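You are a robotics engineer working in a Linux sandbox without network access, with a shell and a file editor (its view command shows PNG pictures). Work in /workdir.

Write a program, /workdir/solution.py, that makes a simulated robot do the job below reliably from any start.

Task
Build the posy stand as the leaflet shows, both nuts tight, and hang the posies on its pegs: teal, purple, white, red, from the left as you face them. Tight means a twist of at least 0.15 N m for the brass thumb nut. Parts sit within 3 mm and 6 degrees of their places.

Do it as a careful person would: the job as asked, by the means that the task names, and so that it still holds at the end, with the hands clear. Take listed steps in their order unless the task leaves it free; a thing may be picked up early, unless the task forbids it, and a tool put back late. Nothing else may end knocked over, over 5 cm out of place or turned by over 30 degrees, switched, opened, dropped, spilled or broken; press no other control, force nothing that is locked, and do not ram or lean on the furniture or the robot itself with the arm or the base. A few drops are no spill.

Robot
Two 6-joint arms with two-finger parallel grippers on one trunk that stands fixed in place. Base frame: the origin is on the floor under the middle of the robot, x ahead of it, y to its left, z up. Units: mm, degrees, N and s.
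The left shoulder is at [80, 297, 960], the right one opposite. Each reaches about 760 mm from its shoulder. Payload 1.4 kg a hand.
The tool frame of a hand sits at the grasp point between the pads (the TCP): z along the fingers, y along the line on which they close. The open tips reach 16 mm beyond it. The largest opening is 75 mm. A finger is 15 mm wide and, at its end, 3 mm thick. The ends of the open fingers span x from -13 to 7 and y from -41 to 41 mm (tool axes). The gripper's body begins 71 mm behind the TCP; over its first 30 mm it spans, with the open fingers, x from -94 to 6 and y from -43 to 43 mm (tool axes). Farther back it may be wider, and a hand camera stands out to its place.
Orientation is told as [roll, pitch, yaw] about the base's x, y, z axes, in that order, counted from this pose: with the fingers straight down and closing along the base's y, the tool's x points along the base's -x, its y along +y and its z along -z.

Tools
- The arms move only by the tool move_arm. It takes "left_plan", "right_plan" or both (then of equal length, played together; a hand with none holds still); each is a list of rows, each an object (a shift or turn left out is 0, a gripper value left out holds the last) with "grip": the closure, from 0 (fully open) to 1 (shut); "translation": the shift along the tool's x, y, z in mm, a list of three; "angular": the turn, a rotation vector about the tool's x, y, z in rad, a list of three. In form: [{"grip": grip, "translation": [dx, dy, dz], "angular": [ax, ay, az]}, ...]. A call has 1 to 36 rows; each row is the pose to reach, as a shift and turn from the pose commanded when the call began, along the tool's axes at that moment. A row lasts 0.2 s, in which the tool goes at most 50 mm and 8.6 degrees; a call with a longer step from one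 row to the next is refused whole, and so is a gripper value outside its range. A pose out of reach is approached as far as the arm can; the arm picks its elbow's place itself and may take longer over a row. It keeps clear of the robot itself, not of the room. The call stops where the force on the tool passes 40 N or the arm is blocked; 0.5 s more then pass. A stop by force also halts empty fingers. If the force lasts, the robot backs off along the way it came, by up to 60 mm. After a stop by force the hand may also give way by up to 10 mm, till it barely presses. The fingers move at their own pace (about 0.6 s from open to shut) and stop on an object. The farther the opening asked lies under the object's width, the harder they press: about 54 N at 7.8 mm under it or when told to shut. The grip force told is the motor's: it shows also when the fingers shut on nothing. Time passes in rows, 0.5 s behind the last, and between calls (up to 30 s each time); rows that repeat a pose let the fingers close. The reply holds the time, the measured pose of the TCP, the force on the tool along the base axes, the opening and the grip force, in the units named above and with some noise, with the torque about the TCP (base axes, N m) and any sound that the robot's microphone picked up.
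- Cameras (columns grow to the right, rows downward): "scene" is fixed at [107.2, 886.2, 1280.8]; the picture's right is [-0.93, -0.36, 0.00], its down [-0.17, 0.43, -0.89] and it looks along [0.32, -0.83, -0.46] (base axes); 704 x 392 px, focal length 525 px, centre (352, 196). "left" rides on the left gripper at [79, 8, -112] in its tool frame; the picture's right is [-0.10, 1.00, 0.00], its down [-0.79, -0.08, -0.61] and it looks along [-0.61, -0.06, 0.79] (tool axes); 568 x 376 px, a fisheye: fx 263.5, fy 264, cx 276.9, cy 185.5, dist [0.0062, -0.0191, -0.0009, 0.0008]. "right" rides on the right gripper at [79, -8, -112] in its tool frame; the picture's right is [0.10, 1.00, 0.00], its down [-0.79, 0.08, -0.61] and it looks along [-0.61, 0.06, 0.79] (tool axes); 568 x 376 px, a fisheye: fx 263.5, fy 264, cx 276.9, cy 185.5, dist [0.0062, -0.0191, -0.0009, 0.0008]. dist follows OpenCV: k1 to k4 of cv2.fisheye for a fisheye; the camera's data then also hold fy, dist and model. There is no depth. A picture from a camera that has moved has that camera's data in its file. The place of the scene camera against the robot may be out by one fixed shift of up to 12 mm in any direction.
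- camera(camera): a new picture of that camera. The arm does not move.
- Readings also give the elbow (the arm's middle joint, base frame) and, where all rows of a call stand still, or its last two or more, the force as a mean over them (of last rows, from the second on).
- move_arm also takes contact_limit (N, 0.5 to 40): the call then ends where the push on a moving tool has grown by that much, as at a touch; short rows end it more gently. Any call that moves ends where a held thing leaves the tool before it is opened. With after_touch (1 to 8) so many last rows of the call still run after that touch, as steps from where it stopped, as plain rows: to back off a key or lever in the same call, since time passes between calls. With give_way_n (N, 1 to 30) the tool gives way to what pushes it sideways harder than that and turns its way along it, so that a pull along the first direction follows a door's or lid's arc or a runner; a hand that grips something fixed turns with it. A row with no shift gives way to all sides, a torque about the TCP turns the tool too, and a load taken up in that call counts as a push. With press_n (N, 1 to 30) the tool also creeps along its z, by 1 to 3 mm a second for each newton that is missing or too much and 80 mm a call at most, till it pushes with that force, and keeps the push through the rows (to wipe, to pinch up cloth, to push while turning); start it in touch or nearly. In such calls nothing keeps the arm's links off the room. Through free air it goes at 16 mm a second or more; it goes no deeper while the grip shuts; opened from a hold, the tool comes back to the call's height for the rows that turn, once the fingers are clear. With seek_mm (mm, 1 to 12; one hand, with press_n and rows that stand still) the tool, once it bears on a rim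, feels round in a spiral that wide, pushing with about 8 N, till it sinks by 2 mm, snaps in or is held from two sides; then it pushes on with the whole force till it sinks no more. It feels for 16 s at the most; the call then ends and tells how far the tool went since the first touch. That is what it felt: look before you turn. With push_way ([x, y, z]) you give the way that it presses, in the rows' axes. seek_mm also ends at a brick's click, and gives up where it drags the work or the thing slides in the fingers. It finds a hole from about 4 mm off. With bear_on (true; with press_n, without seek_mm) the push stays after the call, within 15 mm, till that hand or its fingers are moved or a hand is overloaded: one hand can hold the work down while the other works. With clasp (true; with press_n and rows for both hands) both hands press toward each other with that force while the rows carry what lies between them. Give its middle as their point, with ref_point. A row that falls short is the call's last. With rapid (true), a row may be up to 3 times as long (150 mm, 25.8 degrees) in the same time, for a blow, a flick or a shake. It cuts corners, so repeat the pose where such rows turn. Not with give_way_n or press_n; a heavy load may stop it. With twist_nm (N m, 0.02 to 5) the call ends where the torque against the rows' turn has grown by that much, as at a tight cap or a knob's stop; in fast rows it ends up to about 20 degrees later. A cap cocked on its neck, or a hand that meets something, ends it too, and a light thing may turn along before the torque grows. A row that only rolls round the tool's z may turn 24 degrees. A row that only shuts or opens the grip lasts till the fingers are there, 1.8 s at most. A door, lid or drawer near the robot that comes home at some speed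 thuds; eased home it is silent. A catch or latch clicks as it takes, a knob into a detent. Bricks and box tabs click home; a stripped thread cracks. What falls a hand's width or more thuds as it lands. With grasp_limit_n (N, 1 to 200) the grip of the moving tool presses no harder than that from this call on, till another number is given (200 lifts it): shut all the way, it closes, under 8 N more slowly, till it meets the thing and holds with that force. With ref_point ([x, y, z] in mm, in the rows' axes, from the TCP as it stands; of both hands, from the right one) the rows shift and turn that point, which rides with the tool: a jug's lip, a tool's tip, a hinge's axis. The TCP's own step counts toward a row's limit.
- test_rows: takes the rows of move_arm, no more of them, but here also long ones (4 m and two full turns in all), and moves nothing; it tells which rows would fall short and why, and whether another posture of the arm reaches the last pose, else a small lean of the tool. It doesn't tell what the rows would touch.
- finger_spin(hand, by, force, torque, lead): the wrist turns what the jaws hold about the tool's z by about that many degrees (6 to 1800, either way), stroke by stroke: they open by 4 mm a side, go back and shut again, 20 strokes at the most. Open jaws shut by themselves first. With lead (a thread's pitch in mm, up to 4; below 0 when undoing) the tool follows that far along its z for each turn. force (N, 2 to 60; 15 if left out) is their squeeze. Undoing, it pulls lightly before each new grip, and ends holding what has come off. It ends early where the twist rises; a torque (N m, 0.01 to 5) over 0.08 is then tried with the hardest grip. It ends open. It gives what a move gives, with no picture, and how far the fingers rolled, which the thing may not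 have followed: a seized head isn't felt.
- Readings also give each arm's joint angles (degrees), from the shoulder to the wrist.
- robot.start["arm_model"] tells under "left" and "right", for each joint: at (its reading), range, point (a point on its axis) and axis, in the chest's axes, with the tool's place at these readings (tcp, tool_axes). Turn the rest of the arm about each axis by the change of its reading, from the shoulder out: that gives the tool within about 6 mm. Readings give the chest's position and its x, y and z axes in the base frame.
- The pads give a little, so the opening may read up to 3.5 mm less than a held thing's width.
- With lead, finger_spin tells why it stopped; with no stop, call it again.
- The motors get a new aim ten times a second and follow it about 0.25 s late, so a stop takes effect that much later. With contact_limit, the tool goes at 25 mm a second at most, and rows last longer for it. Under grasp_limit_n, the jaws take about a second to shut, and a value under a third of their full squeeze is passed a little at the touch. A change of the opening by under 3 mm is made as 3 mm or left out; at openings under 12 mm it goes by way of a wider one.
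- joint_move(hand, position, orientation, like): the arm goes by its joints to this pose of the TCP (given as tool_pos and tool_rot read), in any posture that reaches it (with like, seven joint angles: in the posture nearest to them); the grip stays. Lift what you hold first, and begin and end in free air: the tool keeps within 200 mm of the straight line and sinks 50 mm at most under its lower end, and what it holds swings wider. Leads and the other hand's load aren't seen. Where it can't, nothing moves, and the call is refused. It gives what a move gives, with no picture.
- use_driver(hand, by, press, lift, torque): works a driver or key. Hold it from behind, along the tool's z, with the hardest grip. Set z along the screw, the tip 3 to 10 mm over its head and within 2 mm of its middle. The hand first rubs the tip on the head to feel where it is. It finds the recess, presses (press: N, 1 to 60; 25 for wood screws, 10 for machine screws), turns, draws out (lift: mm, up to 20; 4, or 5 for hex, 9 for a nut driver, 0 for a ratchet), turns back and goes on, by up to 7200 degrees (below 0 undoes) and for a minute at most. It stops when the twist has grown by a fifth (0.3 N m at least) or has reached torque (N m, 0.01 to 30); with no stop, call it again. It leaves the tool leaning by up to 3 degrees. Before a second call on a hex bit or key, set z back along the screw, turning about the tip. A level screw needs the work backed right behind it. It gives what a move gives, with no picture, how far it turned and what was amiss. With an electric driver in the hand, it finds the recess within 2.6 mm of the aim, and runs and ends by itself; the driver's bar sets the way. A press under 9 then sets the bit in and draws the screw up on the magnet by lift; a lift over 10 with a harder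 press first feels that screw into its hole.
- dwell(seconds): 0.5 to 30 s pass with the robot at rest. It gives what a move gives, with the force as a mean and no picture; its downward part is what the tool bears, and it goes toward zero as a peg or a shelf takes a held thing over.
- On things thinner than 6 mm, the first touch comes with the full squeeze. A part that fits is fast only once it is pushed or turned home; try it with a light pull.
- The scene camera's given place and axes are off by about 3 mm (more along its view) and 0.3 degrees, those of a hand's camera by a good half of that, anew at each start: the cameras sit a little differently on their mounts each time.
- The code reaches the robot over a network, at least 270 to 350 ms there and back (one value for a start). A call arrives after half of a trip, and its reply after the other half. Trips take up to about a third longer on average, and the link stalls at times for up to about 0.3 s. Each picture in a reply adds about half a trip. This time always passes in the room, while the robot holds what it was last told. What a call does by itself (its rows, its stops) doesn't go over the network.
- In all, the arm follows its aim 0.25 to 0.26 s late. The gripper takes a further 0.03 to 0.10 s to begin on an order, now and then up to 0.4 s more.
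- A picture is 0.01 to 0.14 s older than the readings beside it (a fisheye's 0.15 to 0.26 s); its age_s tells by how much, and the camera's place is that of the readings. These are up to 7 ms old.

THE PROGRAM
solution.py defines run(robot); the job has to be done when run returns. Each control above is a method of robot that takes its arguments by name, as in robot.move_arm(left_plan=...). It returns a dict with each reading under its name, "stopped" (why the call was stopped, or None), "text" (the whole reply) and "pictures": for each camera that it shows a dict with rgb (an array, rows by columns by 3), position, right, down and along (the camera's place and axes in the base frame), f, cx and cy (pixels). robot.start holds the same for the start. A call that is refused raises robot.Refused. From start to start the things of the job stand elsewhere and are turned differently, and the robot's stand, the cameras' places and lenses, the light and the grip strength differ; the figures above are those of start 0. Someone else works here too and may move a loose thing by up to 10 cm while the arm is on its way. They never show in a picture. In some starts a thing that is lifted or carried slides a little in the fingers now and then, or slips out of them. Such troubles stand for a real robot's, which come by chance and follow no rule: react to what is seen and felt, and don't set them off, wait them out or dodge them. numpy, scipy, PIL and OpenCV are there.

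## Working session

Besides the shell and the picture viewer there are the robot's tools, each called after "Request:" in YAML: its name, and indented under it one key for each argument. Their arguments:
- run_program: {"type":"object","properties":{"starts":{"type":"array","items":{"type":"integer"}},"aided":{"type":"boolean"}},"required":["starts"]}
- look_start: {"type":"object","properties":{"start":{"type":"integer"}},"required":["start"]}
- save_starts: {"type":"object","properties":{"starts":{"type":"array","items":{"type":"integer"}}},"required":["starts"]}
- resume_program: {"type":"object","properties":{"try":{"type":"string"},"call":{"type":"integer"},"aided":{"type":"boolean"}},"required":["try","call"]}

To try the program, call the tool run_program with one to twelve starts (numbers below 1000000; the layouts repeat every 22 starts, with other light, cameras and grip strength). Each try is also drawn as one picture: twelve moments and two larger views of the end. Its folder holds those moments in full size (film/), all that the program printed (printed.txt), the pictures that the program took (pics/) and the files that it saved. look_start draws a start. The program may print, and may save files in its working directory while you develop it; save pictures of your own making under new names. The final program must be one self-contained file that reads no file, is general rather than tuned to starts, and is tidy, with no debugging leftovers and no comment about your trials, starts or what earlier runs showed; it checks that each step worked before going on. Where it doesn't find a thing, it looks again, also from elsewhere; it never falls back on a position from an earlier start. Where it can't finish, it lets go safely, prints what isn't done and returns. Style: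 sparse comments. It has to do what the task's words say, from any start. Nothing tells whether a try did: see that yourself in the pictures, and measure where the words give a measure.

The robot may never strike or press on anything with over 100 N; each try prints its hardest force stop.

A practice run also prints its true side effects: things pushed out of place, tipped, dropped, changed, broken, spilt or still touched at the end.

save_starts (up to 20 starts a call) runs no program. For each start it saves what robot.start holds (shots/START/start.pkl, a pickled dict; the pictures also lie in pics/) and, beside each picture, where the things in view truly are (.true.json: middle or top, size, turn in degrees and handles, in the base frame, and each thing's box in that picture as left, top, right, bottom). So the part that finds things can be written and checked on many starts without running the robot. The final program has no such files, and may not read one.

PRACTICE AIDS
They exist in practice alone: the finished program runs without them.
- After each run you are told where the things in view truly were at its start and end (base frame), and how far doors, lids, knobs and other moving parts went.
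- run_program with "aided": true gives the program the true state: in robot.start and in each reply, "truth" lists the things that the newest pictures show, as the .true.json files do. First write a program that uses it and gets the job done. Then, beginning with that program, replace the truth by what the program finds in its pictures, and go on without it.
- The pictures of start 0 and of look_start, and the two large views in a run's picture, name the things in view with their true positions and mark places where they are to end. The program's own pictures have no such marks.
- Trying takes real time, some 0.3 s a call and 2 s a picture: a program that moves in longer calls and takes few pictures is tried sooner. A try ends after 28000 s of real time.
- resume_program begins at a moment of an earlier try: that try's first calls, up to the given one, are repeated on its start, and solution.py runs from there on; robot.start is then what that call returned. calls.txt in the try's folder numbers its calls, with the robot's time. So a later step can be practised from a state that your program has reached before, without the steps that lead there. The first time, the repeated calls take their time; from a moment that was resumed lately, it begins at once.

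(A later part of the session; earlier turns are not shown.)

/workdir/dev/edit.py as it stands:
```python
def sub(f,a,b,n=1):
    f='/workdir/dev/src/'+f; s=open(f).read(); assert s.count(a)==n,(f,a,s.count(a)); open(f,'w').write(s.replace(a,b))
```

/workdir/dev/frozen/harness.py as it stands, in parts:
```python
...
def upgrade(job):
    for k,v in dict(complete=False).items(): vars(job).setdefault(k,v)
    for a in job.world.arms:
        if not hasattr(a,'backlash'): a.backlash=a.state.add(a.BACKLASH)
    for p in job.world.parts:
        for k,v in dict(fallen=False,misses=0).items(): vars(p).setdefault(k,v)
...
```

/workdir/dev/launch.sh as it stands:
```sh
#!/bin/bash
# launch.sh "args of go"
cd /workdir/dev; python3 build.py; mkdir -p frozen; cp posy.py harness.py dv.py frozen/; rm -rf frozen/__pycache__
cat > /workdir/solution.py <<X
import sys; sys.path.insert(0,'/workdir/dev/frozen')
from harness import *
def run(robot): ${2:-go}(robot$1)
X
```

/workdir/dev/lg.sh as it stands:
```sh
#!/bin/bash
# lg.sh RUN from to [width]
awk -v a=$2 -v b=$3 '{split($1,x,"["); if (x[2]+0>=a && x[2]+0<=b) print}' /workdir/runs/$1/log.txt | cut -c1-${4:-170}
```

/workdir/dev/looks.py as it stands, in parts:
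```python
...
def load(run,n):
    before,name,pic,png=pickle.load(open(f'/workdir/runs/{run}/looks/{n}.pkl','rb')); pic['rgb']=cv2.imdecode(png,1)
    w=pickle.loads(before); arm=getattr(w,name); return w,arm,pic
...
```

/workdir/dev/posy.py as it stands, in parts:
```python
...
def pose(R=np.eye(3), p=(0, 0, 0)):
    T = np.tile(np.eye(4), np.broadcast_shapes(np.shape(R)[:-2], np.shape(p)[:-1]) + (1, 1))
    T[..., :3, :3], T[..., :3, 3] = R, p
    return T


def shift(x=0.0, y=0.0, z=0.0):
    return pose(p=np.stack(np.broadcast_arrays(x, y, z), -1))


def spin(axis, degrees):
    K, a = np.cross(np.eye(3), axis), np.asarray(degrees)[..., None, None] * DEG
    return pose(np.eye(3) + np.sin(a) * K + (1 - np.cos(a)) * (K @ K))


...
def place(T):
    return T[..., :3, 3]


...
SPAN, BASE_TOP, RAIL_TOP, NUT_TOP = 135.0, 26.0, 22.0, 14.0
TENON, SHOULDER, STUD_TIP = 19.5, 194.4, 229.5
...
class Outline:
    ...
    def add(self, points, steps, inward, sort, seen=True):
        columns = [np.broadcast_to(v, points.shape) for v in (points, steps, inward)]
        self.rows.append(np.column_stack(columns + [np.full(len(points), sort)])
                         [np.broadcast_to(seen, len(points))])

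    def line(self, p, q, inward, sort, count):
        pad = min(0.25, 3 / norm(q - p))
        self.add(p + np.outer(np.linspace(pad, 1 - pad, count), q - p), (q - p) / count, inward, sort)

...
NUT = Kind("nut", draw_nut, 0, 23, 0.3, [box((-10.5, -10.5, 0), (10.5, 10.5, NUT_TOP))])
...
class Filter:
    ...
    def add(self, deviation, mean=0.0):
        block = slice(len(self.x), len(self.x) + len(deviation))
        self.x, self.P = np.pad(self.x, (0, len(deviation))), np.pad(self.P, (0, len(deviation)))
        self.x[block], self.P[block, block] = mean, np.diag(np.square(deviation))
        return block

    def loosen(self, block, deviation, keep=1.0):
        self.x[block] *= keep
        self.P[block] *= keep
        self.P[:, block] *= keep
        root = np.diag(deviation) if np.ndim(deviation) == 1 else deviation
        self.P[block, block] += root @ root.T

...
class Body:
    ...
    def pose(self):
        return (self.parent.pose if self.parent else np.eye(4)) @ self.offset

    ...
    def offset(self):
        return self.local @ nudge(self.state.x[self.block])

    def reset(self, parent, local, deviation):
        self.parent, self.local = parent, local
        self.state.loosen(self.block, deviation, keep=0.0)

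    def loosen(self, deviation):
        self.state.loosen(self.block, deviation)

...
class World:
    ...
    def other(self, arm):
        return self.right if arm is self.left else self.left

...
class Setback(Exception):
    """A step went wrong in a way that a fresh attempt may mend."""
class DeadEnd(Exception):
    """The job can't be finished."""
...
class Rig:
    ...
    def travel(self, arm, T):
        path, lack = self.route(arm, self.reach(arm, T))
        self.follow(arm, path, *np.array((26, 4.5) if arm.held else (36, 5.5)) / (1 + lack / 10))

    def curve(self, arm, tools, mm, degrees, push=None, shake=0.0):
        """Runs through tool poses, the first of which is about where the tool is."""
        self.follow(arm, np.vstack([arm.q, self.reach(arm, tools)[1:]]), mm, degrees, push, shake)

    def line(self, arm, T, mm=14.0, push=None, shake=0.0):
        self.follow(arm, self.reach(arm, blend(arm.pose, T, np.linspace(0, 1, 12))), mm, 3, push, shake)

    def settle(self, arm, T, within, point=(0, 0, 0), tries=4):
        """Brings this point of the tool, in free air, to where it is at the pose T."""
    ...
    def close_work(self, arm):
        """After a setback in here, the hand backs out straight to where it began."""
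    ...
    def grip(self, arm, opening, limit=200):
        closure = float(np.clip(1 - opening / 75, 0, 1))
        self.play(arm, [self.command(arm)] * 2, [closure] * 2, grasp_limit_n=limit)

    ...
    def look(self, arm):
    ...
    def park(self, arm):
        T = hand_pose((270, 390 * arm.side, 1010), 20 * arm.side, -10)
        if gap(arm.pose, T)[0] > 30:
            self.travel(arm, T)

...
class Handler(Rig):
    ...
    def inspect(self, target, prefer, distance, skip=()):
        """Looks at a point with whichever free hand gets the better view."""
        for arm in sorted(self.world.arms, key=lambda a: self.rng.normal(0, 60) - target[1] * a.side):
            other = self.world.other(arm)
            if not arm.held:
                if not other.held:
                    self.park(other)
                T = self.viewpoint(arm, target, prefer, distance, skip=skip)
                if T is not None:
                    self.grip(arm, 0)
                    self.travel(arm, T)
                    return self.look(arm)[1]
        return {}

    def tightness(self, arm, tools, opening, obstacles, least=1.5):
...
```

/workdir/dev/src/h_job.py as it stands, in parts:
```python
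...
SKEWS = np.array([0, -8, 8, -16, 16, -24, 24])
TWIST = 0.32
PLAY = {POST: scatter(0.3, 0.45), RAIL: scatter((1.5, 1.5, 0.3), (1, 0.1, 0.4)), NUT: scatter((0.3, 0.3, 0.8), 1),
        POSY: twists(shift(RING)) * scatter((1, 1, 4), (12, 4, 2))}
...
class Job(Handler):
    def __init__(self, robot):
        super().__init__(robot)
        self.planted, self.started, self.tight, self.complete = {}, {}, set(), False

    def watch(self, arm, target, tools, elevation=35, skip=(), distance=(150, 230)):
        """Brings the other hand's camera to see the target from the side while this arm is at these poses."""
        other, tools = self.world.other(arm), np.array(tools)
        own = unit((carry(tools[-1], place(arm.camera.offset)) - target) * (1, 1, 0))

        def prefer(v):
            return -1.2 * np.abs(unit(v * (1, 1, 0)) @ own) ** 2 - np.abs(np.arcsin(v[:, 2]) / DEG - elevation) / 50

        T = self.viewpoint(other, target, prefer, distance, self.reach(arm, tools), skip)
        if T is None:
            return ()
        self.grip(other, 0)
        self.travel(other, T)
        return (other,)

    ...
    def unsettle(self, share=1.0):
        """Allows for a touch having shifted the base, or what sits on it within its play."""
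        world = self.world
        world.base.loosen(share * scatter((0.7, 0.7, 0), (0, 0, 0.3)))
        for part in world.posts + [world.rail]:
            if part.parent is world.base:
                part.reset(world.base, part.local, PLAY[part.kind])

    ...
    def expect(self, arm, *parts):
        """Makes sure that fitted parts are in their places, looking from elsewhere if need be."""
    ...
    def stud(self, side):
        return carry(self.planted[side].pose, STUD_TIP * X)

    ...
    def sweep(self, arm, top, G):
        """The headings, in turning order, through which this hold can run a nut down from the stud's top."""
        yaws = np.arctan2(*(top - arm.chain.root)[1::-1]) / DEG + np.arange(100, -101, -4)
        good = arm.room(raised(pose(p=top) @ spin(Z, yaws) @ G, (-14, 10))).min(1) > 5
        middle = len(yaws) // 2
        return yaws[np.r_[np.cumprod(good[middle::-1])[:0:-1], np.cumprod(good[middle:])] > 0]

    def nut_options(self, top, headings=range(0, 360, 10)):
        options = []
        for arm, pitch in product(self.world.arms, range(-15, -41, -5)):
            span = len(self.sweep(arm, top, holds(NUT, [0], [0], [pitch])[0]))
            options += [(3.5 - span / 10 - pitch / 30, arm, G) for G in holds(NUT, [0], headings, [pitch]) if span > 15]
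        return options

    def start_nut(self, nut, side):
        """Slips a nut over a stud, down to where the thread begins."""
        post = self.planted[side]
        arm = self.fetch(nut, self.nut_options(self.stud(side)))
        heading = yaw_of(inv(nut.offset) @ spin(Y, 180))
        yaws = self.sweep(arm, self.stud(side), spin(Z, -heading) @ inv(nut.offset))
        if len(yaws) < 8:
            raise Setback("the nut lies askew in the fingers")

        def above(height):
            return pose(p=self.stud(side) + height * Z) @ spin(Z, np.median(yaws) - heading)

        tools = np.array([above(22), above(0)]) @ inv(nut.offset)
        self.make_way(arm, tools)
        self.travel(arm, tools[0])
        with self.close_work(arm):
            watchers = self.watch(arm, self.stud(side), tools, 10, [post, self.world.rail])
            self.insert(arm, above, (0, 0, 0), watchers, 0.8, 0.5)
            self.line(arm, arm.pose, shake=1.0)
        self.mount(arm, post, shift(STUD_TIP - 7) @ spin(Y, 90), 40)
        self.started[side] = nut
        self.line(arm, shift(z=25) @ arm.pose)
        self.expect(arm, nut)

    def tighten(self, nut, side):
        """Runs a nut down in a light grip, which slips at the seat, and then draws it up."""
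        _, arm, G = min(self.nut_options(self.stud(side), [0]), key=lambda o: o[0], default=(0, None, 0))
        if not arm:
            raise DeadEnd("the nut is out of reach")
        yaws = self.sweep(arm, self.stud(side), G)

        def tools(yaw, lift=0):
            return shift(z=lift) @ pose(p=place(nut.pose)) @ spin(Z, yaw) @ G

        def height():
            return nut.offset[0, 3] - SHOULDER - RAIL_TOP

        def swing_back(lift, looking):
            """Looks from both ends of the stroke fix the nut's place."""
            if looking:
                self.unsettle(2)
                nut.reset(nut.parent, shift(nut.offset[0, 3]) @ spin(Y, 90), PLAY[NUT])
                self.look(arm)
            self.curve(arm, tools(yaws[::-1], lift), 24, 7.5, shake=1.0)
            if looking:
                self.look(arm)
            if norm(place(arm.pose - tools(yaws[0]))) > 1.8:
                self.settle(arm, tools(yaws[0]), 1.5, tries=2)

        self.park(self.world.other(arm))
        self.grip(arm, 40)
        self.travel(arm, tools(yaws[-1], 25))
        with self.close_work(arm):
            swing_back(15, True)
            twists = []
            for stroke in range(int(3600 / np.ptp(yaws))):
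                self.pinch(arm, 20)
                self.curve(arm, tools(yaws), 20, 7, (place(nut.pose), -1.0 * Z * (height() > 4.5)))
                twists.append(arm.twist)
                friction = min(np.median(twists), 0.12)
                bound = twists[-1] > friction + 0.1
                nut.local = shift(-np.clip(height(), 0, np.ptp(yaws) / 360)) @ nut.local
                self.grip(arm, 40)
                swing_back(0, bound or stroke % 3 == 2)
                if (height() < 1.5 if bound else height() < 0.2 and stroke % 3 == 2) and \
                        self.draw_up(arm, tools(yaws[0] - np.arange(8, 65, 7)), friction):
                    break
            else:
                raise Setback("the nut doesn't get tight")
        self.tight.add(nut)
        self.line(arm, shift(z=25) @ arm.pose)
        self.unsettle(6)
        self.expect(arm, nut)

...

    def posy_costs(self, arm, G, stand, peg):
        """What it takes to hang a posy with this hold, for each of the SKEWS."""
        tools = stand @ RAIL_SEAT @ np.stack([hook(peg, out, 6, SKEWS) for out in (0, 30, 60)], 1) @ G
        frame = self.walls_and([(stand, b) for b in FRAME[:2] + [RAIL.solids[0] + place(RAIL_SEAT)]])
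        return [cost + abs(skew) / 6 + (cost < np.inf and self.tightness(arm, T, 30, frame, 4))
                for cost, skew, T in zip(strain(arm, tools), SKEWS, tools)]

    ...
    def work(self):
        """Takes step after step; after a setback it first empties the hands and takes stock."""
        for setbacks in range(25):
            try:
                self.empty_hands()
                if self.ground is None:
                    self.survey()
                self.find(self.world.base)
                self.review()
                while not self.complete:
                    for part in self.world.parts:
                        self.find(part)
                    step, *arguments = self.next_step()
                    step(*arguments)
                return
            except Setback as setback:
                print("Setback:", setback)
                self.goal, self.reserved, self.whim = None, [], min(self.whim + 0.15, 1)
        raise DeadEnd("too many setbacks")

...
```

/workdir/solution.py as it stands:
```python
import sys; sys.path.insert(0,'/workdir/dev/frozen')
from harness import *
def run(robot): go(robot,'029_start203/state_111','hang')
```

```bash
cd /workdir/runs; for r in 034_start203 029_start201 029_start205 029_start210; do echo == $r; awk '/> draw_up/{f=1;print "--- draw_up",$1; next} f&&/play/{printf "%s/%s ", $(NF-2), $NF; if ($NF>35) {f=0; print ""}}' $r/log.txt; done; grep -l twist_nm */*.py */calls.txt 2>/dev/null | head; ls 034_start203; tail -30 034_start203/printed.txt
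```

```text
== 034_start203
--- draw_up [617
0.03/22.8 0.13/22.4 -0.02/21.4 0.31/21.1 0.68/21.4 0.04/44.2 
--- draw_up [772
0.05/21.4 0.24/21.4 0.27/21.4 0.35/21.4 0.57/21.4 0.03/44.6 
== 029_start201
--- draw_up [329
-0.01/22.4 0.12/22.1 0.0/21.4 0.26/21.1 0.36/21.1 0.45/21.1 0.04/44.2 
--- draw_up [453
0.01/21.1 0.22/21.1 0.28/21.1 0.48/21.1 0.05/44.2 
== 029_start205
--- draw_up [366
0.06/21.8 0.35/21.8 0.4/21.8 -0.02/43.9 
--- draw_up [479
0.03/21.4 0.04/21.4 0.05/21.4 0.05/21.4 0.04/21.4 0.04/21.4 0.02/21.4 0.01/21.4 0.05/21.4 0.14/21.4 0.02/44.6 
--- draw_up [500
0.0/22.1 0.32/22.1 0.48/22.1 0.02/44.2 
== 029_start210
--- draw_up [291
0.05/22.6 0.06/22.6 0.03/22.6 0.07/22.6 0.04/22.6 0.08/22.6 0.02/22.6 0.03/22.6 -0.02/22.6 0.03/22.6 -0.01/43.7 
--- draw_up [320
-0.01/21.5 0.3/21.1 0.37/21.1 0.04/44.0 
--- draw_up [462
-0.03/21.5 0.31/21.1 0.38/21.1 0.0/44.0 
026_start4/solution.py
calls.txt
film
film.png
log.txt
looks
motion.pkl
pics
printed.txt
solution.py
state_117.pkl
state_161.pkl
state_188.pkl
state_303.pkl
state_347.pkl
state_383.pkl
state_443.pkl
state_475.pkl
state_509.pkl
state_540.pkl
state_556.pkl
state_582.pkl
state_601.pkl
state_625.pkl
state_660.pkl
state_780.pkl
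Setback: stopped in row 30 (right hand): the held thing left the tool; the commanded pose is now the measured one
[347 1137] STEP tighten nut 1
[379 1251] SETBACK in tighten : stopped in row 31 (right hand): the held thing left the tool; the commanded pose is now the measured one
Setback: stopped in row 31 (right hand): the held thing left the tool; the commanded pose is now the measured one
[383 1266] STEP tighten nut 1
[435 1454] SETBACK in tighten : stopped in row 32 (right hand): the held thing left the tool; the commanded pose is now the measured one
Setback: stopped in row 32 (right hand): the held thing left the tool; the commanded pose is now the measured one
[443 1481] STEP tighten nut 1
[466 1569] SETBACK in tighten : stopped in row 18 (right hand): the held thing left the tool; the commanded pose is now the measured one
Setback: stopped in row 18 (right hand): the held thing left the tool; the commanded pose is now the measured one
[475 1602] STEP tighten nut 1
[501 1698] SETBACK in tighten : stopped in row 18 (right hand): the held thing left the tool; the commanded pose is now the measured one
Setback: stopped in row 18 (right hand): the held thing left the tool; the commanded pose is now the measured one
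[509 1732] STEP tighten nut 1
[536 1835] SETBACK in tighten : stopped in row 18 (right hand): the held thing left the tool; the commanded pose is now the measured one
Setback: stopped in row 18 (right hand): the held thing left the tool; the commanded pose is now the measured one
[540 1850] STEP tighten nut 1
[553 1898] SETBACK in tighten : stopped in row 18 (right hand): the held thing left the tool; the commanded pose is now the measured one
Setback: stopped in row 18 (right hand): the held thing left the tool; the commanded pose is now the measured one
[556 1905] STEP tighten nut 1
[579 1990] SETBACK in tighten : stopped in row 18 (right hand): the held thing left the tool; the commanded pose is now the measured one
Setback: stopped in row 18 (right hand): the held thing left the tool; the commanded pose is now the measured one
[582 1997] STEP tighten nut 1
[598 2054] SETBACK in tighten : stopped in row 18 (right hand): the held thing left the tool; the commanded pose is now the measured one
Setback: stopped in row 18 (right hand): the held thing left the tool; the commanded pose is now the measured one
[601 2063] STEP tighten nut 1
[625 2127] STEP start_nut nut -1
[660 2215] STEP tighten nut -1
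[780 2644] STEP hang teal -90.0
[780 2644] END cpu 74
```

```bash
cd /workdir/dev; cat tr.py; python3 - <<'E'
import json,glob,re
fs=sorted(glob.glob('/workdir/runs/034_start203/looks/*.json'),key=lambda f:int(re.findall(r'(\d+)\.json',f)[0]))
for f in fs:
    n=int(re.findall(r'(\d+)\.json',f)[0])
    if n<186: continue
    t=json.load(open(f))
    print(n,[(x['centre'],x['yaw'],x['tilt']) for x in t if 'nut' in x['name'] and x['centre'][2]>900 and (x['centre'][1]<0)==(n<625)], [(x['centre'],x['yaw']) for x in t if 'base' in x['name']])
E
```

```text
# python3 tr.py RUN "n ..." name : truth of named things
import json,sys
for n in sys.argv[2].split():
    try: T=json.load(open(f'/workdir/runs/{sys.argv[1]}/looks/{n}.json'))
    except Exception: print(n,'-'); continue
    print(n,[(t['name'].split()[-1][:4] if 'posy' not in t['name'] else t['name'].split()[0],[int(v) for v in t['centre']],int(t['yaw']),t['tilt']) for t in T if any(k in t['name'] for k in sys.argv[3].split(',')) and 'leaf' not in t['name']])
188 [([473.0, -140.0, 976.0], -135.0, 0)] [([463.0, -5.0, 753.0], -85.0)]
192 [([473.0, -140.0, 976.0], -135.0, 0)] [([463.0, -5.0, 753.0], -85.0)]
195 [([473.0, -140.0, 976.0], -135.0, 0)] [([463.0, -5.0, 753.0], -85.0)]
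210 [([474.0, -139.0, 975.0], -152.0, 0)] [([463.0, -5.0, 753.0], -85.0)]
213 [([474.0, -139.0, 975.0], -152.0, 0)] [([463.0, -5.0, 753.0], -85.0)]
228 [([474.0, -139.0, 974.0], -176.0, 0)] [([463.0, -5.0, 753.0], -85.0)]
231 [([474.0, -139.0, 974.0], -176.0, 0)] [([463.0, -5.0, 753.0], -85.0)]
246 [([474.0, -139.0, 973.0], 168.0, 0)] [([463.0, -5.0, 753.0], -85.0)]
249 [([474.0, -139.0, 973.0], 168.0, 0)] [([463.0, -5.0, 753.0], -85.0)]
264 [([474.0, -139.0, 972.0], 145.0, 0)] [([463.0, -5.0, 753.0], -85.0)]
267 [([474.0, -139.0, 972.0], 145.0, 0)] [([463.0, -5.0, 753.0], -85.0)]
282 [([474.0, -139.0, 971.0], 123.0, 0)] [([463.0, -5.0, 753.0], -85.0)]
285 [([474.0, -139.0, 971.0], 123.0, 0)] [([463.0, -5.0, 753.0], -85.0)]
303 [([474.0, -139.0, 970.0], -163.0, 0)] [([463.0, -5.0, 753.0], -85.0)]
306 [([474.0, -139.0, 970.0], -163.0, 0)] [([463.0, -5.0, 753.0], -85.0)]
309 [([474.0, -139.0, 970.0], -163.0, 0)] [([463.0, -5.0, 753.0], -85.0)]
325 [([474.0, -139.0, 970.0], -166.0, 0)] [([463.0, -5.0, 753.0], -85.0)]
328 [([474.0, -139.0, 970.0], -166.0, 0)] [([463.0, -5.0, 753.0], -85.0)]
343 [([474.0, -139.0, 970.0], -167.0, 0)] [([463.0, -5.0, 753.0], -85.0)]
347 [([474.0, -139.0, 970.0], -167.0, 0)] [([463.0, -5.0, 753.0], -85.0)]
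351 [([474.0, -139.0, 970.0], -167.0, 0)] [([463.0, -5.0, 753.0], -85.0)]
354 [([474.0, -139.0, 970.0], -167.0, 0)] [([463.0, -5.0, 753.0], -85.0)]
372 [([471.0, -140.0, 970.0], -170.0, 0)] [([462.0, -5.0, 753.0], -86.0)]
375 [([471.0, -140.0, 970.0], -170.0, 0)] [([462.0, -5.0, 753.0], -86.0)]
383 [([471.0, -140.0, 970.0], -171.0, 0)] [([462.0, -5.0, 753.0], -86.0)]
387 [([471.0, -140.0, 970.0], -171.0, 0)] [([462.0, -5.0, 753.0], -86.0)]
390 [([471.0, -140.0, 970.0], -171.0, 0)] [([462.0, -5.0, 753.0], -86.0)]
409 [([472.0, -140.0, 970.0], -173.0, 0)] [([462.0, -5.0, 753.0], -86.0)]
412 [([471.0, -140.0, 970.0], -173.0, 0)] [([462.0, -5.0, 753.0], -86.0)]
427 [([471.0, -140.0, 970.0], -174.0, 0)] [([462.0, -5.0, 753.0], -86.0)]
430 [([471.0, -140.0, 970.0], -174.0, 0)] [([462.0, -5.0, 753.0], -86.0)]
440 [([472.0, -140.0, 970.0], -174.0, 0)] [([462.0, -5.0, 753.0], -86.0)]
443 [([472.0, -140.0, 970.0], -174.0, 0)] [([462.0, -5.0, 753.0], -86.0)]
448 [([472.0, -140.0, 970.0], -174.0, 0)] [([462.0, -5.0, 753.0], -86.0)]
451 [([472.0, -140.0, 970.0], -174.0, 0)] [([462.0, -5.0, 753.0], -86.0)]
471 [([471.0, -140.0, 970.0], -175.0, 0)] [([462.0, -5.0, 753.0], -86.0)]
475 [([471.0, -140.0, 970.0], -175.0, 0)] [([462.0, -5.0, 753.0], -86.0)]
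479 [([471.0, -140.0, 970.0], -175.0, 0)] [([462.0, -5.0, 753.0], -86.0)]
482 [([471.0, -140.0, 970.0], -175.0, 0)] [([462.0, -5.0, 753.0], -86.0)]
506 [([471.0, -140.0, 970.0], -177.0, 0)] [([462.0, -5.0, 753.0], -86.0)]
509 [([471.0, -140.0, 970.0], -177.0, 0)] [([462.0, -5.0, 753.0], -86.0)]
514 [([471.0, -140.0, 970.0], -177.0, 0)] [([462.0, -5.0, 753.0], -86.0)]
517 [([471.0, -140.0, 970.0], -177.0, 0)] [([462.0, -5.0, 753.0], -86.0)]
540 [([471.0, -140.0, 970.0], -177.0, 0)] [([462.0, -5.0, 753.0], -86.0)]
545 [([471.0, -140.0, 970.0], -177.0, 0)] [([462.0, -5.0, 753.0], -86.0)]
548 [([471.0, -140.0, 970.0], -177.0, 0)] [([462.0, -5.0, 753.0], -86.0)]
556 [([471.0, -140.0, 970.0], -178.0, 0)] [([462.0, -5.0, 753.0], -86.0)]
559 [([471.0, -140.0, 970.0], -178.0, 0)] [([462.0, -5.0, 753.0], -86.0)]
562 [([471.0, -140.0, 970.0], -178.0, 0)] [([462.0, -5.0, 753.0], -86.0)]
582 [([472.0, -140.0, 970.0], -178.0, 0)] [([462.0, -5.0, 753.0], -86.0)]
585 [([472.0, -140.0, 970.0], -178.0, 0)] [([462.0, -5.0, 753.0], -86.0)]
588 [([472.0, -140.0, 970.0], -178.0, 0)] [([462.0, -5.0, 753.0], -86.0)]
601 [([472.0, -140.0, 970.0], -179.0, 0)] [([462.0, -5.0, 753.0], -86.0)]
604 [([472.0, -140.0, 970.0], -179.0, 0)] [([462.0, -5.0, 753.0], -86.0)]
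607 [([472.0, -140.0, 970.0], -179.0, 0)] [([462.0, -5.0, 753.0], -86.0)]
613 [([472.0, -140.0, 970.0], -180.0, 0)] [([462.0, -5.0, 753.0], -86.0)]
616 [([472.0, -140.0, 970.0], -180.0, 0)] [([462.0, -5.0, 753.0], -86.0)]
625 [] [([462.0, -5.0, 753.0], -86.0)]
629 [] [([462.0, -5.0, 753.0], -86.0)]
640 [([448.0, 129.0, 1007.0], -77.0, 0)] [([462.0, -5.0, 753.0], -86.0)]
641 [([448.0, 129.0, 1007.0], -77.0, 0)] [([462.0, -5.0, 753.0], -86.0)]
644 [([451.0, 127.0, 986.0], -90.0, 2)] [([462.0, -5.0, 753.0], -86.0)]
645 [([451.0, 127.0, 986.0], -90.0, 2)] [([462.0, -5.0, 753.0], -86.0)]
648 [([453.0, 127.0, 987.0], -91.0, 2)] [([462.0, -5.0, 753.0], -86.0)]
649 [([453.0, 127.0, 987.0], -91.0, 2)] [([462.0, -5.0, 753.0], -86.0)]
652 [([453.0, 128.0, 987.0], -91.0, 2)] [([462.0, -5.0, 753.0], -86.0)]
653 [([453.0, 128.0, 987.0], -91.0, 2)] [([462.0, -5.0, 753.0], -86.0)]
655 [([451.0, 129.0, 976.0], -91.0, 0)] [([462.0, -5.0, 753.0], -86.0)]
656 [([451.0, 129.0, 976.0], -91.0, 0)] [([462.0, -5.0, 753.0], -86.0)]
660 [([452.0, 131.0, 976.0], -91.0, 0)] [([462.0, -5.0, 753.0], -86.0)]
665 [([452.0, 131.0, 976.0], -91.0, 0)] [([462.0, -5.0, 753.0], -86.0)]
668 [([452.0, 131.0, 976.0], -91.0, 0)] [([462.0, -5.0, 753.0], -86.0)]
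684 [([452.0, 130.0, 975.0], -137.0, 0)] [([462.0, -5.0, 753.0], -86.0)]
687 [([452.0, 130.0, 975.0], -137.0, 0)] [([462.0, -5.0, 753.0], -86.0)]
702 [([452.0, 129.0, 974.0], 176.0, 0)] [([462.0, -5.0, 753.0], -86.0)]
705 [([452.0, 129.0, 974.0], 176.0, 0)] [([462.0, -5.0, 753.0], -86.0)]
723 [([452.0, 129.0, 973.0], 129.0, 0)] [([462.0, -5.0, 753.0], -86.0)]
726 [([452.0, 129.0, 973.0], 129.0, 0)] [([462.0, -5.0, 753.0], -86.0)]
741 [([452.0, 129.0, 971.0], 79.0, 0)] [([462.0, -5.0, 753.0], -86.0)]
744 [([452.0, 129.0, 971.0], 79.0, 0)] [([462.0, -5.0, 753.0], -86.0)]
759 [([451.0, 129.0, 970.0], 24.0, 0)] [([462.0, -5.0, 753.0], -86.0)]
762 [([452.0, 129.0, 970.0], 24.0, 0)] [([462.0, -5.0, 753.0], -86.0)]
768 [([452.0, 129.0, 970.0], -110.0, 0)] [([462.0, -5.0, 753.0], -86.0)]
771 [([452.0, 129.0, 970.0], -110.0, 0)] [([462.0, -5.0, 753.0], -86.0)]
780 [([453.0, 130.0, 970.0], -137.0, 0)] [([459.0, -4.0, 753.0], -87.0)]
```

```bash
cd /workdir/dev; ./lg.sh 034_start203 420 780 200 | grep -v '> ' | sed 's/lag \[[^]]*\]//' | grep -E 'play right (3[0-2]|[3-9]) |STOPPED' | cut -c1-130 | awk '{print}' | head -120
```

```text
[420 1403]   play right 32 [ 466.3 -131.1  985.1    0.1  -29.7  -41.6]  F [-0.3, -0.9, -0.2] T 0.14 w 23.1
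[425 1424]   play right 32 [ 465.8 -130.1  984.3   -0.1  -29.6  -41.6]  F [1.1, 1.5, 0.2] T 0.17 w 23.1
[433 1450] STOPPED stopped in row 32 (right hand): the held thing left the tool; the commanded pose is now the measured one
[433 1450]   play right 32 [ 460.7 -126.9  980.5   -0.3  -28.2  -41.7]  F [-0.1, 0.8, -0.3] T 0.01 w 0.0
[454 1522]   play right 32 [ 465.1 -130.3  984.    -0.1  -29.4  -41.4]  F [-1.1, -1.6, -0.7] T 0.2 w 23.1
[459 1543]   play right 32 [ 465.9 -130.9  984.3    0.1  -29.5  -41.3]  F [0.8, 0.1, 0.1] T 0.17 w 23.1
[464 1561] STOPPED stopped in row 18 (right hand): the held thing left the tool; the commanded pose is now the measured one
[464 1561]   play right 32 [ 459.5 -140.7  981.9   -0.2  -28.7    9.4]  F [1.3, 1.2, 0.8] T -0.07 w 0.0
[466 1569]   play right 30 [ 463.  -128.9 1010.3   -0.2  -29.1  -41.8]  F [-1.0, -0.6, 0.0] T 0.04 w 44.9
[486 1643]   play right 32 [ 465.6 -130.6  984.    -0.6  -29.1  -40.9]  F [-0.5, -0.8, -0.2] T 0.12 w 23.1
[493 1669]   play right 32 [ 463.9 -129.5  984.8   -0.1  -29.   -40.9]  F [-1.1, -0.2, 0.3] T 0.22 w 22.4
[499 1690] STOPPED stopped in row 18 (right hand): the held thing left the tool; the commanded pose is now the measured one
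[499 1690]   play right 32 [ 456.4 -140.9  980.8   -0.7  -27.6    9. ]  F [-1.0, 0.0, -0.2] T -0.02 w 0.0
[501 1698]   play right 30 [ 466.9 -130.1 1009.8    0.2  -29.3  -41.9]  F [-0.1, 0.8, -1.1] T 0.01 w 44.6
[521 1779]   play right 32 [ 466.6 -130.8  983.9   -0.5  -29.8  -41.1]  F [-2.0, -0.3, -0.4] T 0.17 w 23.1
[528 1806]   play right 32 [ 465.6 -130.9  983.8   -0.7  -29.6  -41. ]  F [-0.6, -1.0, -2.0] T 0.15 w 23.1
[534 1827] STOPPED stopped in row 18 (right hand): the held thing left the tool; the commanded pose is now the measured one
[534 1827]   play right 32 [ 456.9 -140.3  980.    -0.1  -28.1    8.8]  F [-1.4, 0.7, -0.6] T 0.01 w 0.0
[536 1835]   play right 30 [ 469.8 -132.6 1013.1    0.5  -30.2  -42.4]  F [0.4, -0.2, 0.4] T 0.03 w 44.9
[551 1889] STOPPED stopped in row 18 (right hand): the held thing left the tool; the commanded pose is now the measured one
[551 1889]   play right 32 [ 456.8 -140.5  981.7   -0.2  -28.1    8.7]  F [-0.5, -0.3, 0.2] T -0.02 w 0.0
[553 1898]   play right 30 [ 466.8 -136.5 1014.2   -0.1  -30.8  -42.4]  F [-1.1, -1.9, -1.4] T -0.03 w 44.9
[565 1936]   play right 32 [ 466.6 -131.8  984.2   -0.3  -29.6  -40.9]  F [-1.5, -0.3, 0.8] T 0.18 w 23.1
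[571 1960]   play right 32 [ 466.1 -131.4  984.3   -0.4  -29.4  -41. ]  F [-0.5, -0.8, 0.1] T 0.2 w 23.1
[577 1982] STOPPED stopped in row 18 (right hand): the held thing left the tool; the commanded pose is now the measured one
[577 1982]   play right 32 [ 456.6 -140.7  981.8   -0.4  -27.9    6.9]  F [0.2, -0.6, -0.5] T -0.01 w 0.0
[591 2028]   play right 32 [ 467.2 -132.3  984.8   -0.2  -29.9  -41.1]  F [-0.6, 0.0, -0.9] T 0.16 w 23.1
[596 2046] STOPPED stopped in row 18 (right hand): the held thing left the tool; the commanded pose is now the measured one
[596 2046]   play right 32 [ 456.5 -139.9  980.7   -0.2  -27.8    6.9]  F [0.1, 0.1, 0.6] T 0.03 w 0.0
[611 2099]   play right 32 [ 465.9 -131.   984.5   -0.4  -29.2  -40.7]  F [-1.1, -1.5, -0.9] T 0.23 w 22.8
[619 2118]   play right 7 [ 471.1 -143.6  983.7    0.1  -30.2   78.7]  F [0.5, 0.2, 0.6] T 0.13 w 22.4
[620 2120]   play right 6 [ 470.  -143.6  983.7    0.5  -30.3   70.7]  F [-0.6, -0.9, -0.6] T -0.02 w 21.4
[621 2122]   play right 6 [ 469.1 -143.3  983.9   -0.2  -30.2   65.9]  F [2.3, -0.2, 0.8] T 0.31 w 21.1
[622 2124]   play right 6 [ 468.4 -143.1  984.    -0.5  -30.    60.6]  F [3.7, -1.2, 2.4] T 0.68 w 21.4
[624 2127]   play right 6 [ 465.9 -144.1 1008.2    0.5  -29.7   57. ]  F [-0.5, 0.5, -0.7] T -0.02 w 44.2
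```

```bash
cd /workdir/runs; cat 026_start4/solution.py | head -60; cut -c1-220 026_start4/printed.txt | tail -40
```

```text
import sys; sys.path.insert(0,'/workdir/dev')
from harness import *
import harness as H
def run(robot):
    job=begin(robot,'025_start4/state_nut_on'); w=job.world; e=job.extra
    arm,heading,yaws,side,nut=[e[k] for k in 'arm heading yaws side nut'.split()]
    try:
        G=holds(NUT,[0],[0],[-35])[0]
        def tell(s): say(s,'nut-stud',(place(nut.pose)-job.stud(side)).round(1),'F',arm.force,'lag',((job.command(arm)-arm.q)/DEG).round(1),'w',arm.opening,truth('nut','base'))
        def tools(y): return pose(p=np.r_[job.stud(side)[:2],nut.pose[2,3]])@spin(Z,y)@G
        first=True
        for i in range(24):
            path=tools(yaws[2:] if first else yaws)
            try: job.follow(arm,np.vstack([arm.q,job.reach(arm,path)[1:]]),14,6,(place(path[-1]),-1.0*Z*(i<3)),twist_nm=0.3); stop=None
            except Setback as s: stop=str(s)
            r=H.S.last; say(i,'turned to',round(yaw_of(arm.pose@spin(Y,180))),r[arm.name+'_ft_torque'],stop)
            if i==0 or stop: say(r['text'])
            job.look(arm); tell('  held')
            job.let_go(arm,38)
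            if first: nut.reset(w.base,inv(w.base.pose)@pose(p=np.r_[job.stud(side)[:2],nut.pose[2,3]]),scatter((0.7,0.7,1),1))
            first=False
            if stop: mark(job,'tight',**e); break
            job.follow(arm,np.vstack([arm.q,job.reach(arm,tools(yaws[::-1]))[1:]]),20,7,shake=1)
            nut.loosen(scatter((0.1,0.1,0.5),0)); w.base.loosen(scatter((0.5,0.5,0),(0,0,0.2)))
            job.look(arm); tell('  back')
            mark(job,f'stroke{i}',**e)
            job.grip(arm,0,20)
    except Setback as e: say('FAILED',e)
    finally: end()
[333 964]   held nut-stud [  0.2  -0.3 -13.1] F [-0.8 -1.6 -0.2] lag [ 0.   0.7 -1.4  1.  -0.4  0.5] w 21.6 [('base', [432.0, 58.0, 753.0], -83.0, 0), ('nut', [447.0, -76.0, 970.0], 118.0, 0)]
[337 976]   back nut-stud [  0.2  -0.3 -13.2] F [0.6 0.2 0.2] lag [ 0.1  0.6 -1.   0.2 -0.1  0.1] w 37.6 [('base', [432.0, 58.0, 753.0], -83.0, 0), ('nut', [448.0, -76.0, 970.0], 118.0, 0)]
[337 976] MARK stroke14
[340 989] 15 turned to -39 [0.04, -0.01, 0.05] None
[341 989]   held nut-stud [  0.2  -0.3 -13.1] F [ 1.3  0.5 -0.1] lag [ 0.1  0.6 -1.   0.9 -0.2  0.6] w 21.6 [('base', [432.0, 58.0, 753.0], -83.0, 0), ('nut', [448.0, -76.0, 970.0], -17.0, 0)]
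[345 1001]   back nut-stud [  0.2  -0.3 -13.3] F [1.2 0.6 0.7] lag [-0.   0.4 -0.8  0.2  0.1 -0.2] w 37.6 [('base', [432.0, 58.0, 753.0], -83.0, 0), ('nut', [448.0, -76.0, 970.0], -17.0, 0)]
[345 1001] MARK stroke15
[348 1016] 16 turned to -38 [-0.01, -0.03, 0.23] None
[349 1016]   held nut-stud [  0.2  -0.3 -13.6] F [-0.3 -0.4  0.4] lag [-0.   0.3 -0.4  0.3 -0.5  1.3] w 22.4 [('base', [432.0, 58.0, 753.0], -83.0, 0), ('nut', [448.0, -76.0, 970.0], -50.0, 0)]
[353 1029]   back nut-stud [  0.2  -0.3 -13.6] F [ 0.2  0.6 -0.3] lag [ 0.1  0.5 -0.9  0.2 -0.  -0.1] w 38.4 [('base', [432.0, 58.0, 753.0], -83.0, 0), ('nut', [448.0, -76.0, 970.0], -49.0, 0)]
[353 1029] MARK stroke16
[356 1046] 17 turned to -38 [-0.07, 0.05, 0.21] None
[357 1046]   held nut-stud [  0.2  -0.3 -13.8] F [0.5 0.6 0.3] lag [-0.   0.4 -0.4  0.5 -0.5  1.8] w 22.0 [('base', [432.0, 58.0, 753.0], -83.0, 0), ('nut', [448.0, -76.0, 970.0], -52.0, 0)]
[361 1058]   back nut-stud [  0.2  -0.3 -13.8] F [-0.5  0.  -0.8] lag [ 0.   0.7 -1.1  0.4 -0.1 -0.1] w 38.0 [('base', [432.0, 58.0, 753.0], -83.0, 0), ('nut', [448.0, -76.0, 970.0], -52.0, 0)]
[361 1058] MARK stroke17
[364 1074] 18 turned to -38 [-0.05, 0.1, 0.24] None
[365 1074]   held nut-stud [  0.2  -0.2 -13.9] F [0.6 0.9 1. ] lag [-0.1  0.5 -0.8  0.7 -0.5  1.6] w 22.0 [('base', [432.0, 58.0, 753.0], -83.0, 0), ('nut', [448.0, -76.0, 970.0], -55.0, 0)]
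[369 1087]   back nut-stud [  0.2  -0.2 -13.9] F [0.5 0.4 0. ] lag [ 0.1  0.8 -1.4  0.4  0.1  0.1] w 38.0 [('base', [432.0, 58.0, 753.0], -83.0, 0), ('nut', [448.0, -76.0, 970.0], -54.0, 0)]
[369 1087] MARK stroke18
[372 1102] 19 turned to -38 [-0.09, 0.03, 0.25] None
[373 1102]   held nut-stud [  0.3  -0.2 -13.8] F [ 0.  -0.7  0.2] lag [-0.1  0.5 -0.7  0.7 -0.5  1.6] w 21.6 [('base', [432.0, 58.0, 753.0], -83.0, 0), ('nut', [448.0, -76.0, 970.0], -56.0, 0)]
[377 1114]   back nut-stud [  0.3  -0.2 -13.7] F [-0.5 -0.7 -0.6] lag [ 0.   0.5 -0.8  0.2 -0.   0.2] w 37.6 [('base', [432.0, 58.0, 753.0], -83.0, 0), ('nut', [448.0, -76.0, 970.0], -56.0, 0)]
[377 1114] MARK stroke19
[380 1130] 20 turned to -38 [-0.04, 0.01, 0.2] None
[381 1130]   held nut-stud [  0.3  -0.2 -13.7] F [-0.7 -1.3 -0.1] lag [-0.   0.6 -0.9  0.8 -0.8  1.4] w 21.6 [('base', [432.0, 58.0, 753.0], -83.0, 0), ('nut', [448.0, -76.0, 970.0], -58.0, 0)]
[385 1142]   back nut-stud [  0.3  -0.2 -13.7] F [-0.8 -1.   0.1] lag [ 0.1  0.3 -0.4 -0.1 -0.1  0.1] w 37.6 [('base', [432.0, 58.0, 753.0], -83.0, 0), ('nut', [448.0, -76.0, 970.0], -57.0, 0)]
[385 1142] MARK stroke20
[388 1158] 21 turned to -38 [0.03, -0.03, 0.19] None
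[389 1158]   held nut-stud [  0.3  -0.2 -13.7] F [-1.2 -0.9  0.4] lag [ 0.1  0.4 -0.5  0.7 -1.   1.4] w 21.6 [('base', [432.0, 58.0, 753.0], -83.0, 0), ('nut', [449.0, -76.0, 970.0], -59.0, 0)]
[393 1169]   back nut-stud [  0.2  -0.2 -13.5] F [0.3 0.1 0.1] lag [ 0.   0.3 -0.3 -0.3  0.1  0.2] w 37.6 [('base', [432.0, 58.0, 753.0], -83.0, 0), ('nut', [448.0, -76.0, 970.0], -59.0, 0)]
[393 1169] MARK stroke21
[396 1185] 22 turned to -39 [0.02, -0.02, 0.1] None
[397 1185]   held nut-stud [  0.2  -0.1 -13.6] F [-1.5 -0.3 -0.4] lag [ 0.   0.4 -0.6  0.5 -1.1  0.7] w 21.6 [('base', [432.0, 58.0, 753.0], -83.0, 0), ('nut', [449.0, -76.0, 970.0], -60.0, 0)]
[401 1197]   back nut-stud [  0.2  -0.1 -13.5] F [-0.5 -0.1 -0.3] lag [-0.1  0.6 -0.8  0.3  0.   0.1] w 37.6 [('base', [432.0, 58.0, 753.0], -83.0, 0), ('nut', [448.0, -76.0, 970.0], -60.0, 0)]
[401 1197] MARK stroke22
[404 1212] 23 turned to -39 [0.06, -0.05, 0.12] None
[405 1212]   held nut-stud [  0.2  -0.1 -13.6] F [-0.9 -0.6  0.3] lag [-0.   0.7 -1.1  0.8 -1.2  0.7] w 21.6 [('base', [432.0, 58.0, 753.0], -83.0, 0), ('nut', [449.0, -76.0, 970.0], -61.0, 0)]
[409 1225]   back nut-stud [  0.2  -0.  -13.5] F [-0.7 -0.5  0.4] lag [ 0.1  0.6 -1.   0.4  0.1  0.2] w 37.6 [('base', [432.0, 58.0, 753.0], -83.0, 0), ('nut', [448.0, -76.0, 970.0], -61.0, 0)]
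[409 1225] MARK stroke23
[410 1228] END cpu 17
```

```bash
cd /workdir/runs; for r in 029_start201 029_start205 029_start210 029_start200 029_start203 028_start9; do echo == $r; grep -E 'play (left|right) (2[6-9]|3[0-6]) .* w 2[123]\.' $r/log.txt | awk '{printf "%s ", $(NF-2)}'; echo; done; sed -n 1,12p 034_start203/calls.txt; tail -5 034_start203/calls.txt
```

```text
== 029_start201
0.04 -0.01 -0.69 0.02 0.01 0.07 0.07 0.04 0.01 0.02 0.04 0.03 -0.01 0.07 0.01 -0.02 0.06 0.05 0.04 0.0 0.06 0.17 0.02 0.0 0.06 0.04 0.03 0.01 0.02 0.0 0.07 -0.01 0.03 0.05 0.02 0.01 0.03 0.16 
== 029_start205
0.0 
== 029_start210
0.03 0.04 0.07 0.01 0.03 0.0 0.0 0.02 0.08 0.02 0.04 0.04 0.05 0.07 0.09 0.1 0.11 0.01 0.01 -0.01 0.04 0.02 0.0 0.03 0.06 0.03 0.0 0.03 0.01 0.0 0.04 0.02 0.02 0.21 
== 029_start200
0.01 0.03 0.03 0.04 0.05 0.0 0.04 0.01 0.08 0.05 0.04 -0.02 0.04 0.02 0.03 0.04 0.04 0.21 0.07 0.06 0.06 0.02 0.05 0.05 0.01 0.0 0.09 0.03 0.02 0.05 0.04 0.0 0.03 0.03 0.05 0.03 0.03 0.14 
== 029_start203
0.02 -0.01 0.02 -0.04 0.02 -0.04 0.04 0.02 -0.05 0.02 0.0 0.0 0.0 0.02 
== 028_start9
0.03 0.03 0.04 0.05 0.03 0.03 0.03 -0.01 -0.03 0.04 0.07 0.02 0.08 0.04 0.05 0.05 -0.03 0.12 0.08 0.02 -0.01 0.03 -0.02 -0.03 0.04 -0.01 0.04 0.0 0.06 -0.02 -0.05 0.0 -0.01 0.02 0.14 
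1 1.5 s move_arm
2 6.0 s move_arm
3 6.6 s camera
4 8.4 s move_arm
5 11.9 s move_arm
6 12.3 s camera
7 16.4 s move_arm
8 16.8 s camera
9 27.7 s move_arm
10 28.0 s camera
11 36.8 s move_arm
12 37.1 s camera
776 2638.8 s move_arm
777 2640.9 s move_arm
778 2642.6 s move_arm
779 2644.5 s move_arm
780 2644.9 s camera
```

```bash
cd /workdir/dev; python3 - <<'E'
from edit import sub
import re
s=open('src/h_job.py').read()
a=s.index('    def tighten(self'); b=s.index('    def posy_costs(')
new='''    def tighten(self, nut, side):
        """Runs a nut down in long, light strokes and, near its seat, draws it up in small steps."""
        _, arm, G = min(self.nut_options(self.stud(side), [0]), key=lambda o: o[0], default=(0, None, 0))
        if not arm:
            raise DeadEnd("the nut is out of reach")
        yaws = self.sweep(arm, self.stud(side), G)

        def tools(yaw, lift=0):
            return shift(z=lift) @ pose(p=place(nut.pose)) @ spin(Z, yaw) @ G

        def height():
            return nut.offset[0, 3] - SHOULDER - RAIL_TOP

        def swing_back(lift, looking):
            """Looks from both ends of the stroke fix the nut's place."""
            if looking:
                self.unsettle(2)
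                nut.reset(nut.parent, shift(nut.offset[0, 3]) @ spin(Y, 90), PLAY[NUT])
                self.look(arm)
            self.curve(arm, tools(yaws[::-1], lift), 24, 7.5, shake=1.0)
            if looking:
                self.look(arm)
            if norm(place(arm.pose - tools(yaws[0]))) > 1.8:
                self.settle(arm, tools(yaws[0]), 1.5, tries=2)

        self.park(self.world.other(arm))
        self.grip(arm, 40)
        self.travel(arm, tools(yaws[-1], 25))
        with self.close_work(arm):
            swing_back(15, True)
            for stroke in range(int(3600 / np.ptp(yaws))):
                push = (place(nut.pose), -1.0 * Z * (height() > 4.5))
                if height() > 1 and self.turned[nut] < FREE_RUN:
                    self.turned[nut] += np.ptp(yaws)
                    self.pinch(arm, 20)
                    self.curve(arm, tools(yaws), 20, 7, push)
                elif self.draw_up(arm, tools(np.arange(yaws[0], yaws[-1], -1)), push):
                    break
                nut.local = shift(-np.clip(height(), 0, np.ptp(yaws) / 360)) @ nut.local
                self.grip(arm, 40)
                swing_back(0, stroke % 3 == 2)
            else:
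                raise Setback("the nut doesn't get tight")
        self.grip(arm, 44)
        self.line(arm, shift(z=25) @ arm.pose)
        self.unsettle(6)
        nut.loosen(PLAY[NUT])
        self.expect(arm, nut)
        if height() > 1.5:
            raise Setback("the nut binds above its seat")
        self.tight.add(nut)

    def pinch(self, arm, force):
        self.grip(arm, 0, force)
        if abs(arm.opening - NUT.width + 1) > 3.5:
            raise Setback("missed the nut on its stud")

    def draw_up(self, arm, tools, push):
        """Steps through poses a degree apart, with the hardest grip, until the twist is well over what is asked."""
        self.pinch(arm, 200)
        at = 8
        while at < len(tools):
            self.line(arm, tools[at], push=push)
            if arm.twist > TWIST:
                return True
            at += 3 if arm.twist > TWIST / 2 else 8
        return False

'''
open('src/h_job.py','w').write(s[:a]+new+s[b:])
sub('h_job.py','TWIST = 0.32','TWIST, FREE_RUN = 0.33, 1900')
sub('h_job.py','''        self.planted, self.started, self.tight, self.complete = {}, {}, set(), False''','''        self.planted, self.started, self.turned, self.tight, self.complete = {}, {}, {}, set(), False''')
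sub('h_job.py','''        self.started[side] = nut
''','''        self.started[side], self.turned[nut] = nut, 0
''')
sub('h_job.py','''        if T is None:
            return ()
        self.grip(other, 0)
        self.travel(other, T)
        return (other,)''','''        if T is not None:
            with suppress(Setback):
                self.grip(other, 0)
                self.travel(other, T)
                return (other,)
        return ()''')
sub('h_job.py','except Setback as setback:\n                print','except (Setback, np.linalg.LinAlgError) as setback:\n                print')
E
sed -i "s/for k,v in dict(complete=False).items()/for k,v in dict(complete=False,turned={n:0 for n in job.world.nuts}).items()/" harness.py
./launch.sh
```

```text
(no output)
```

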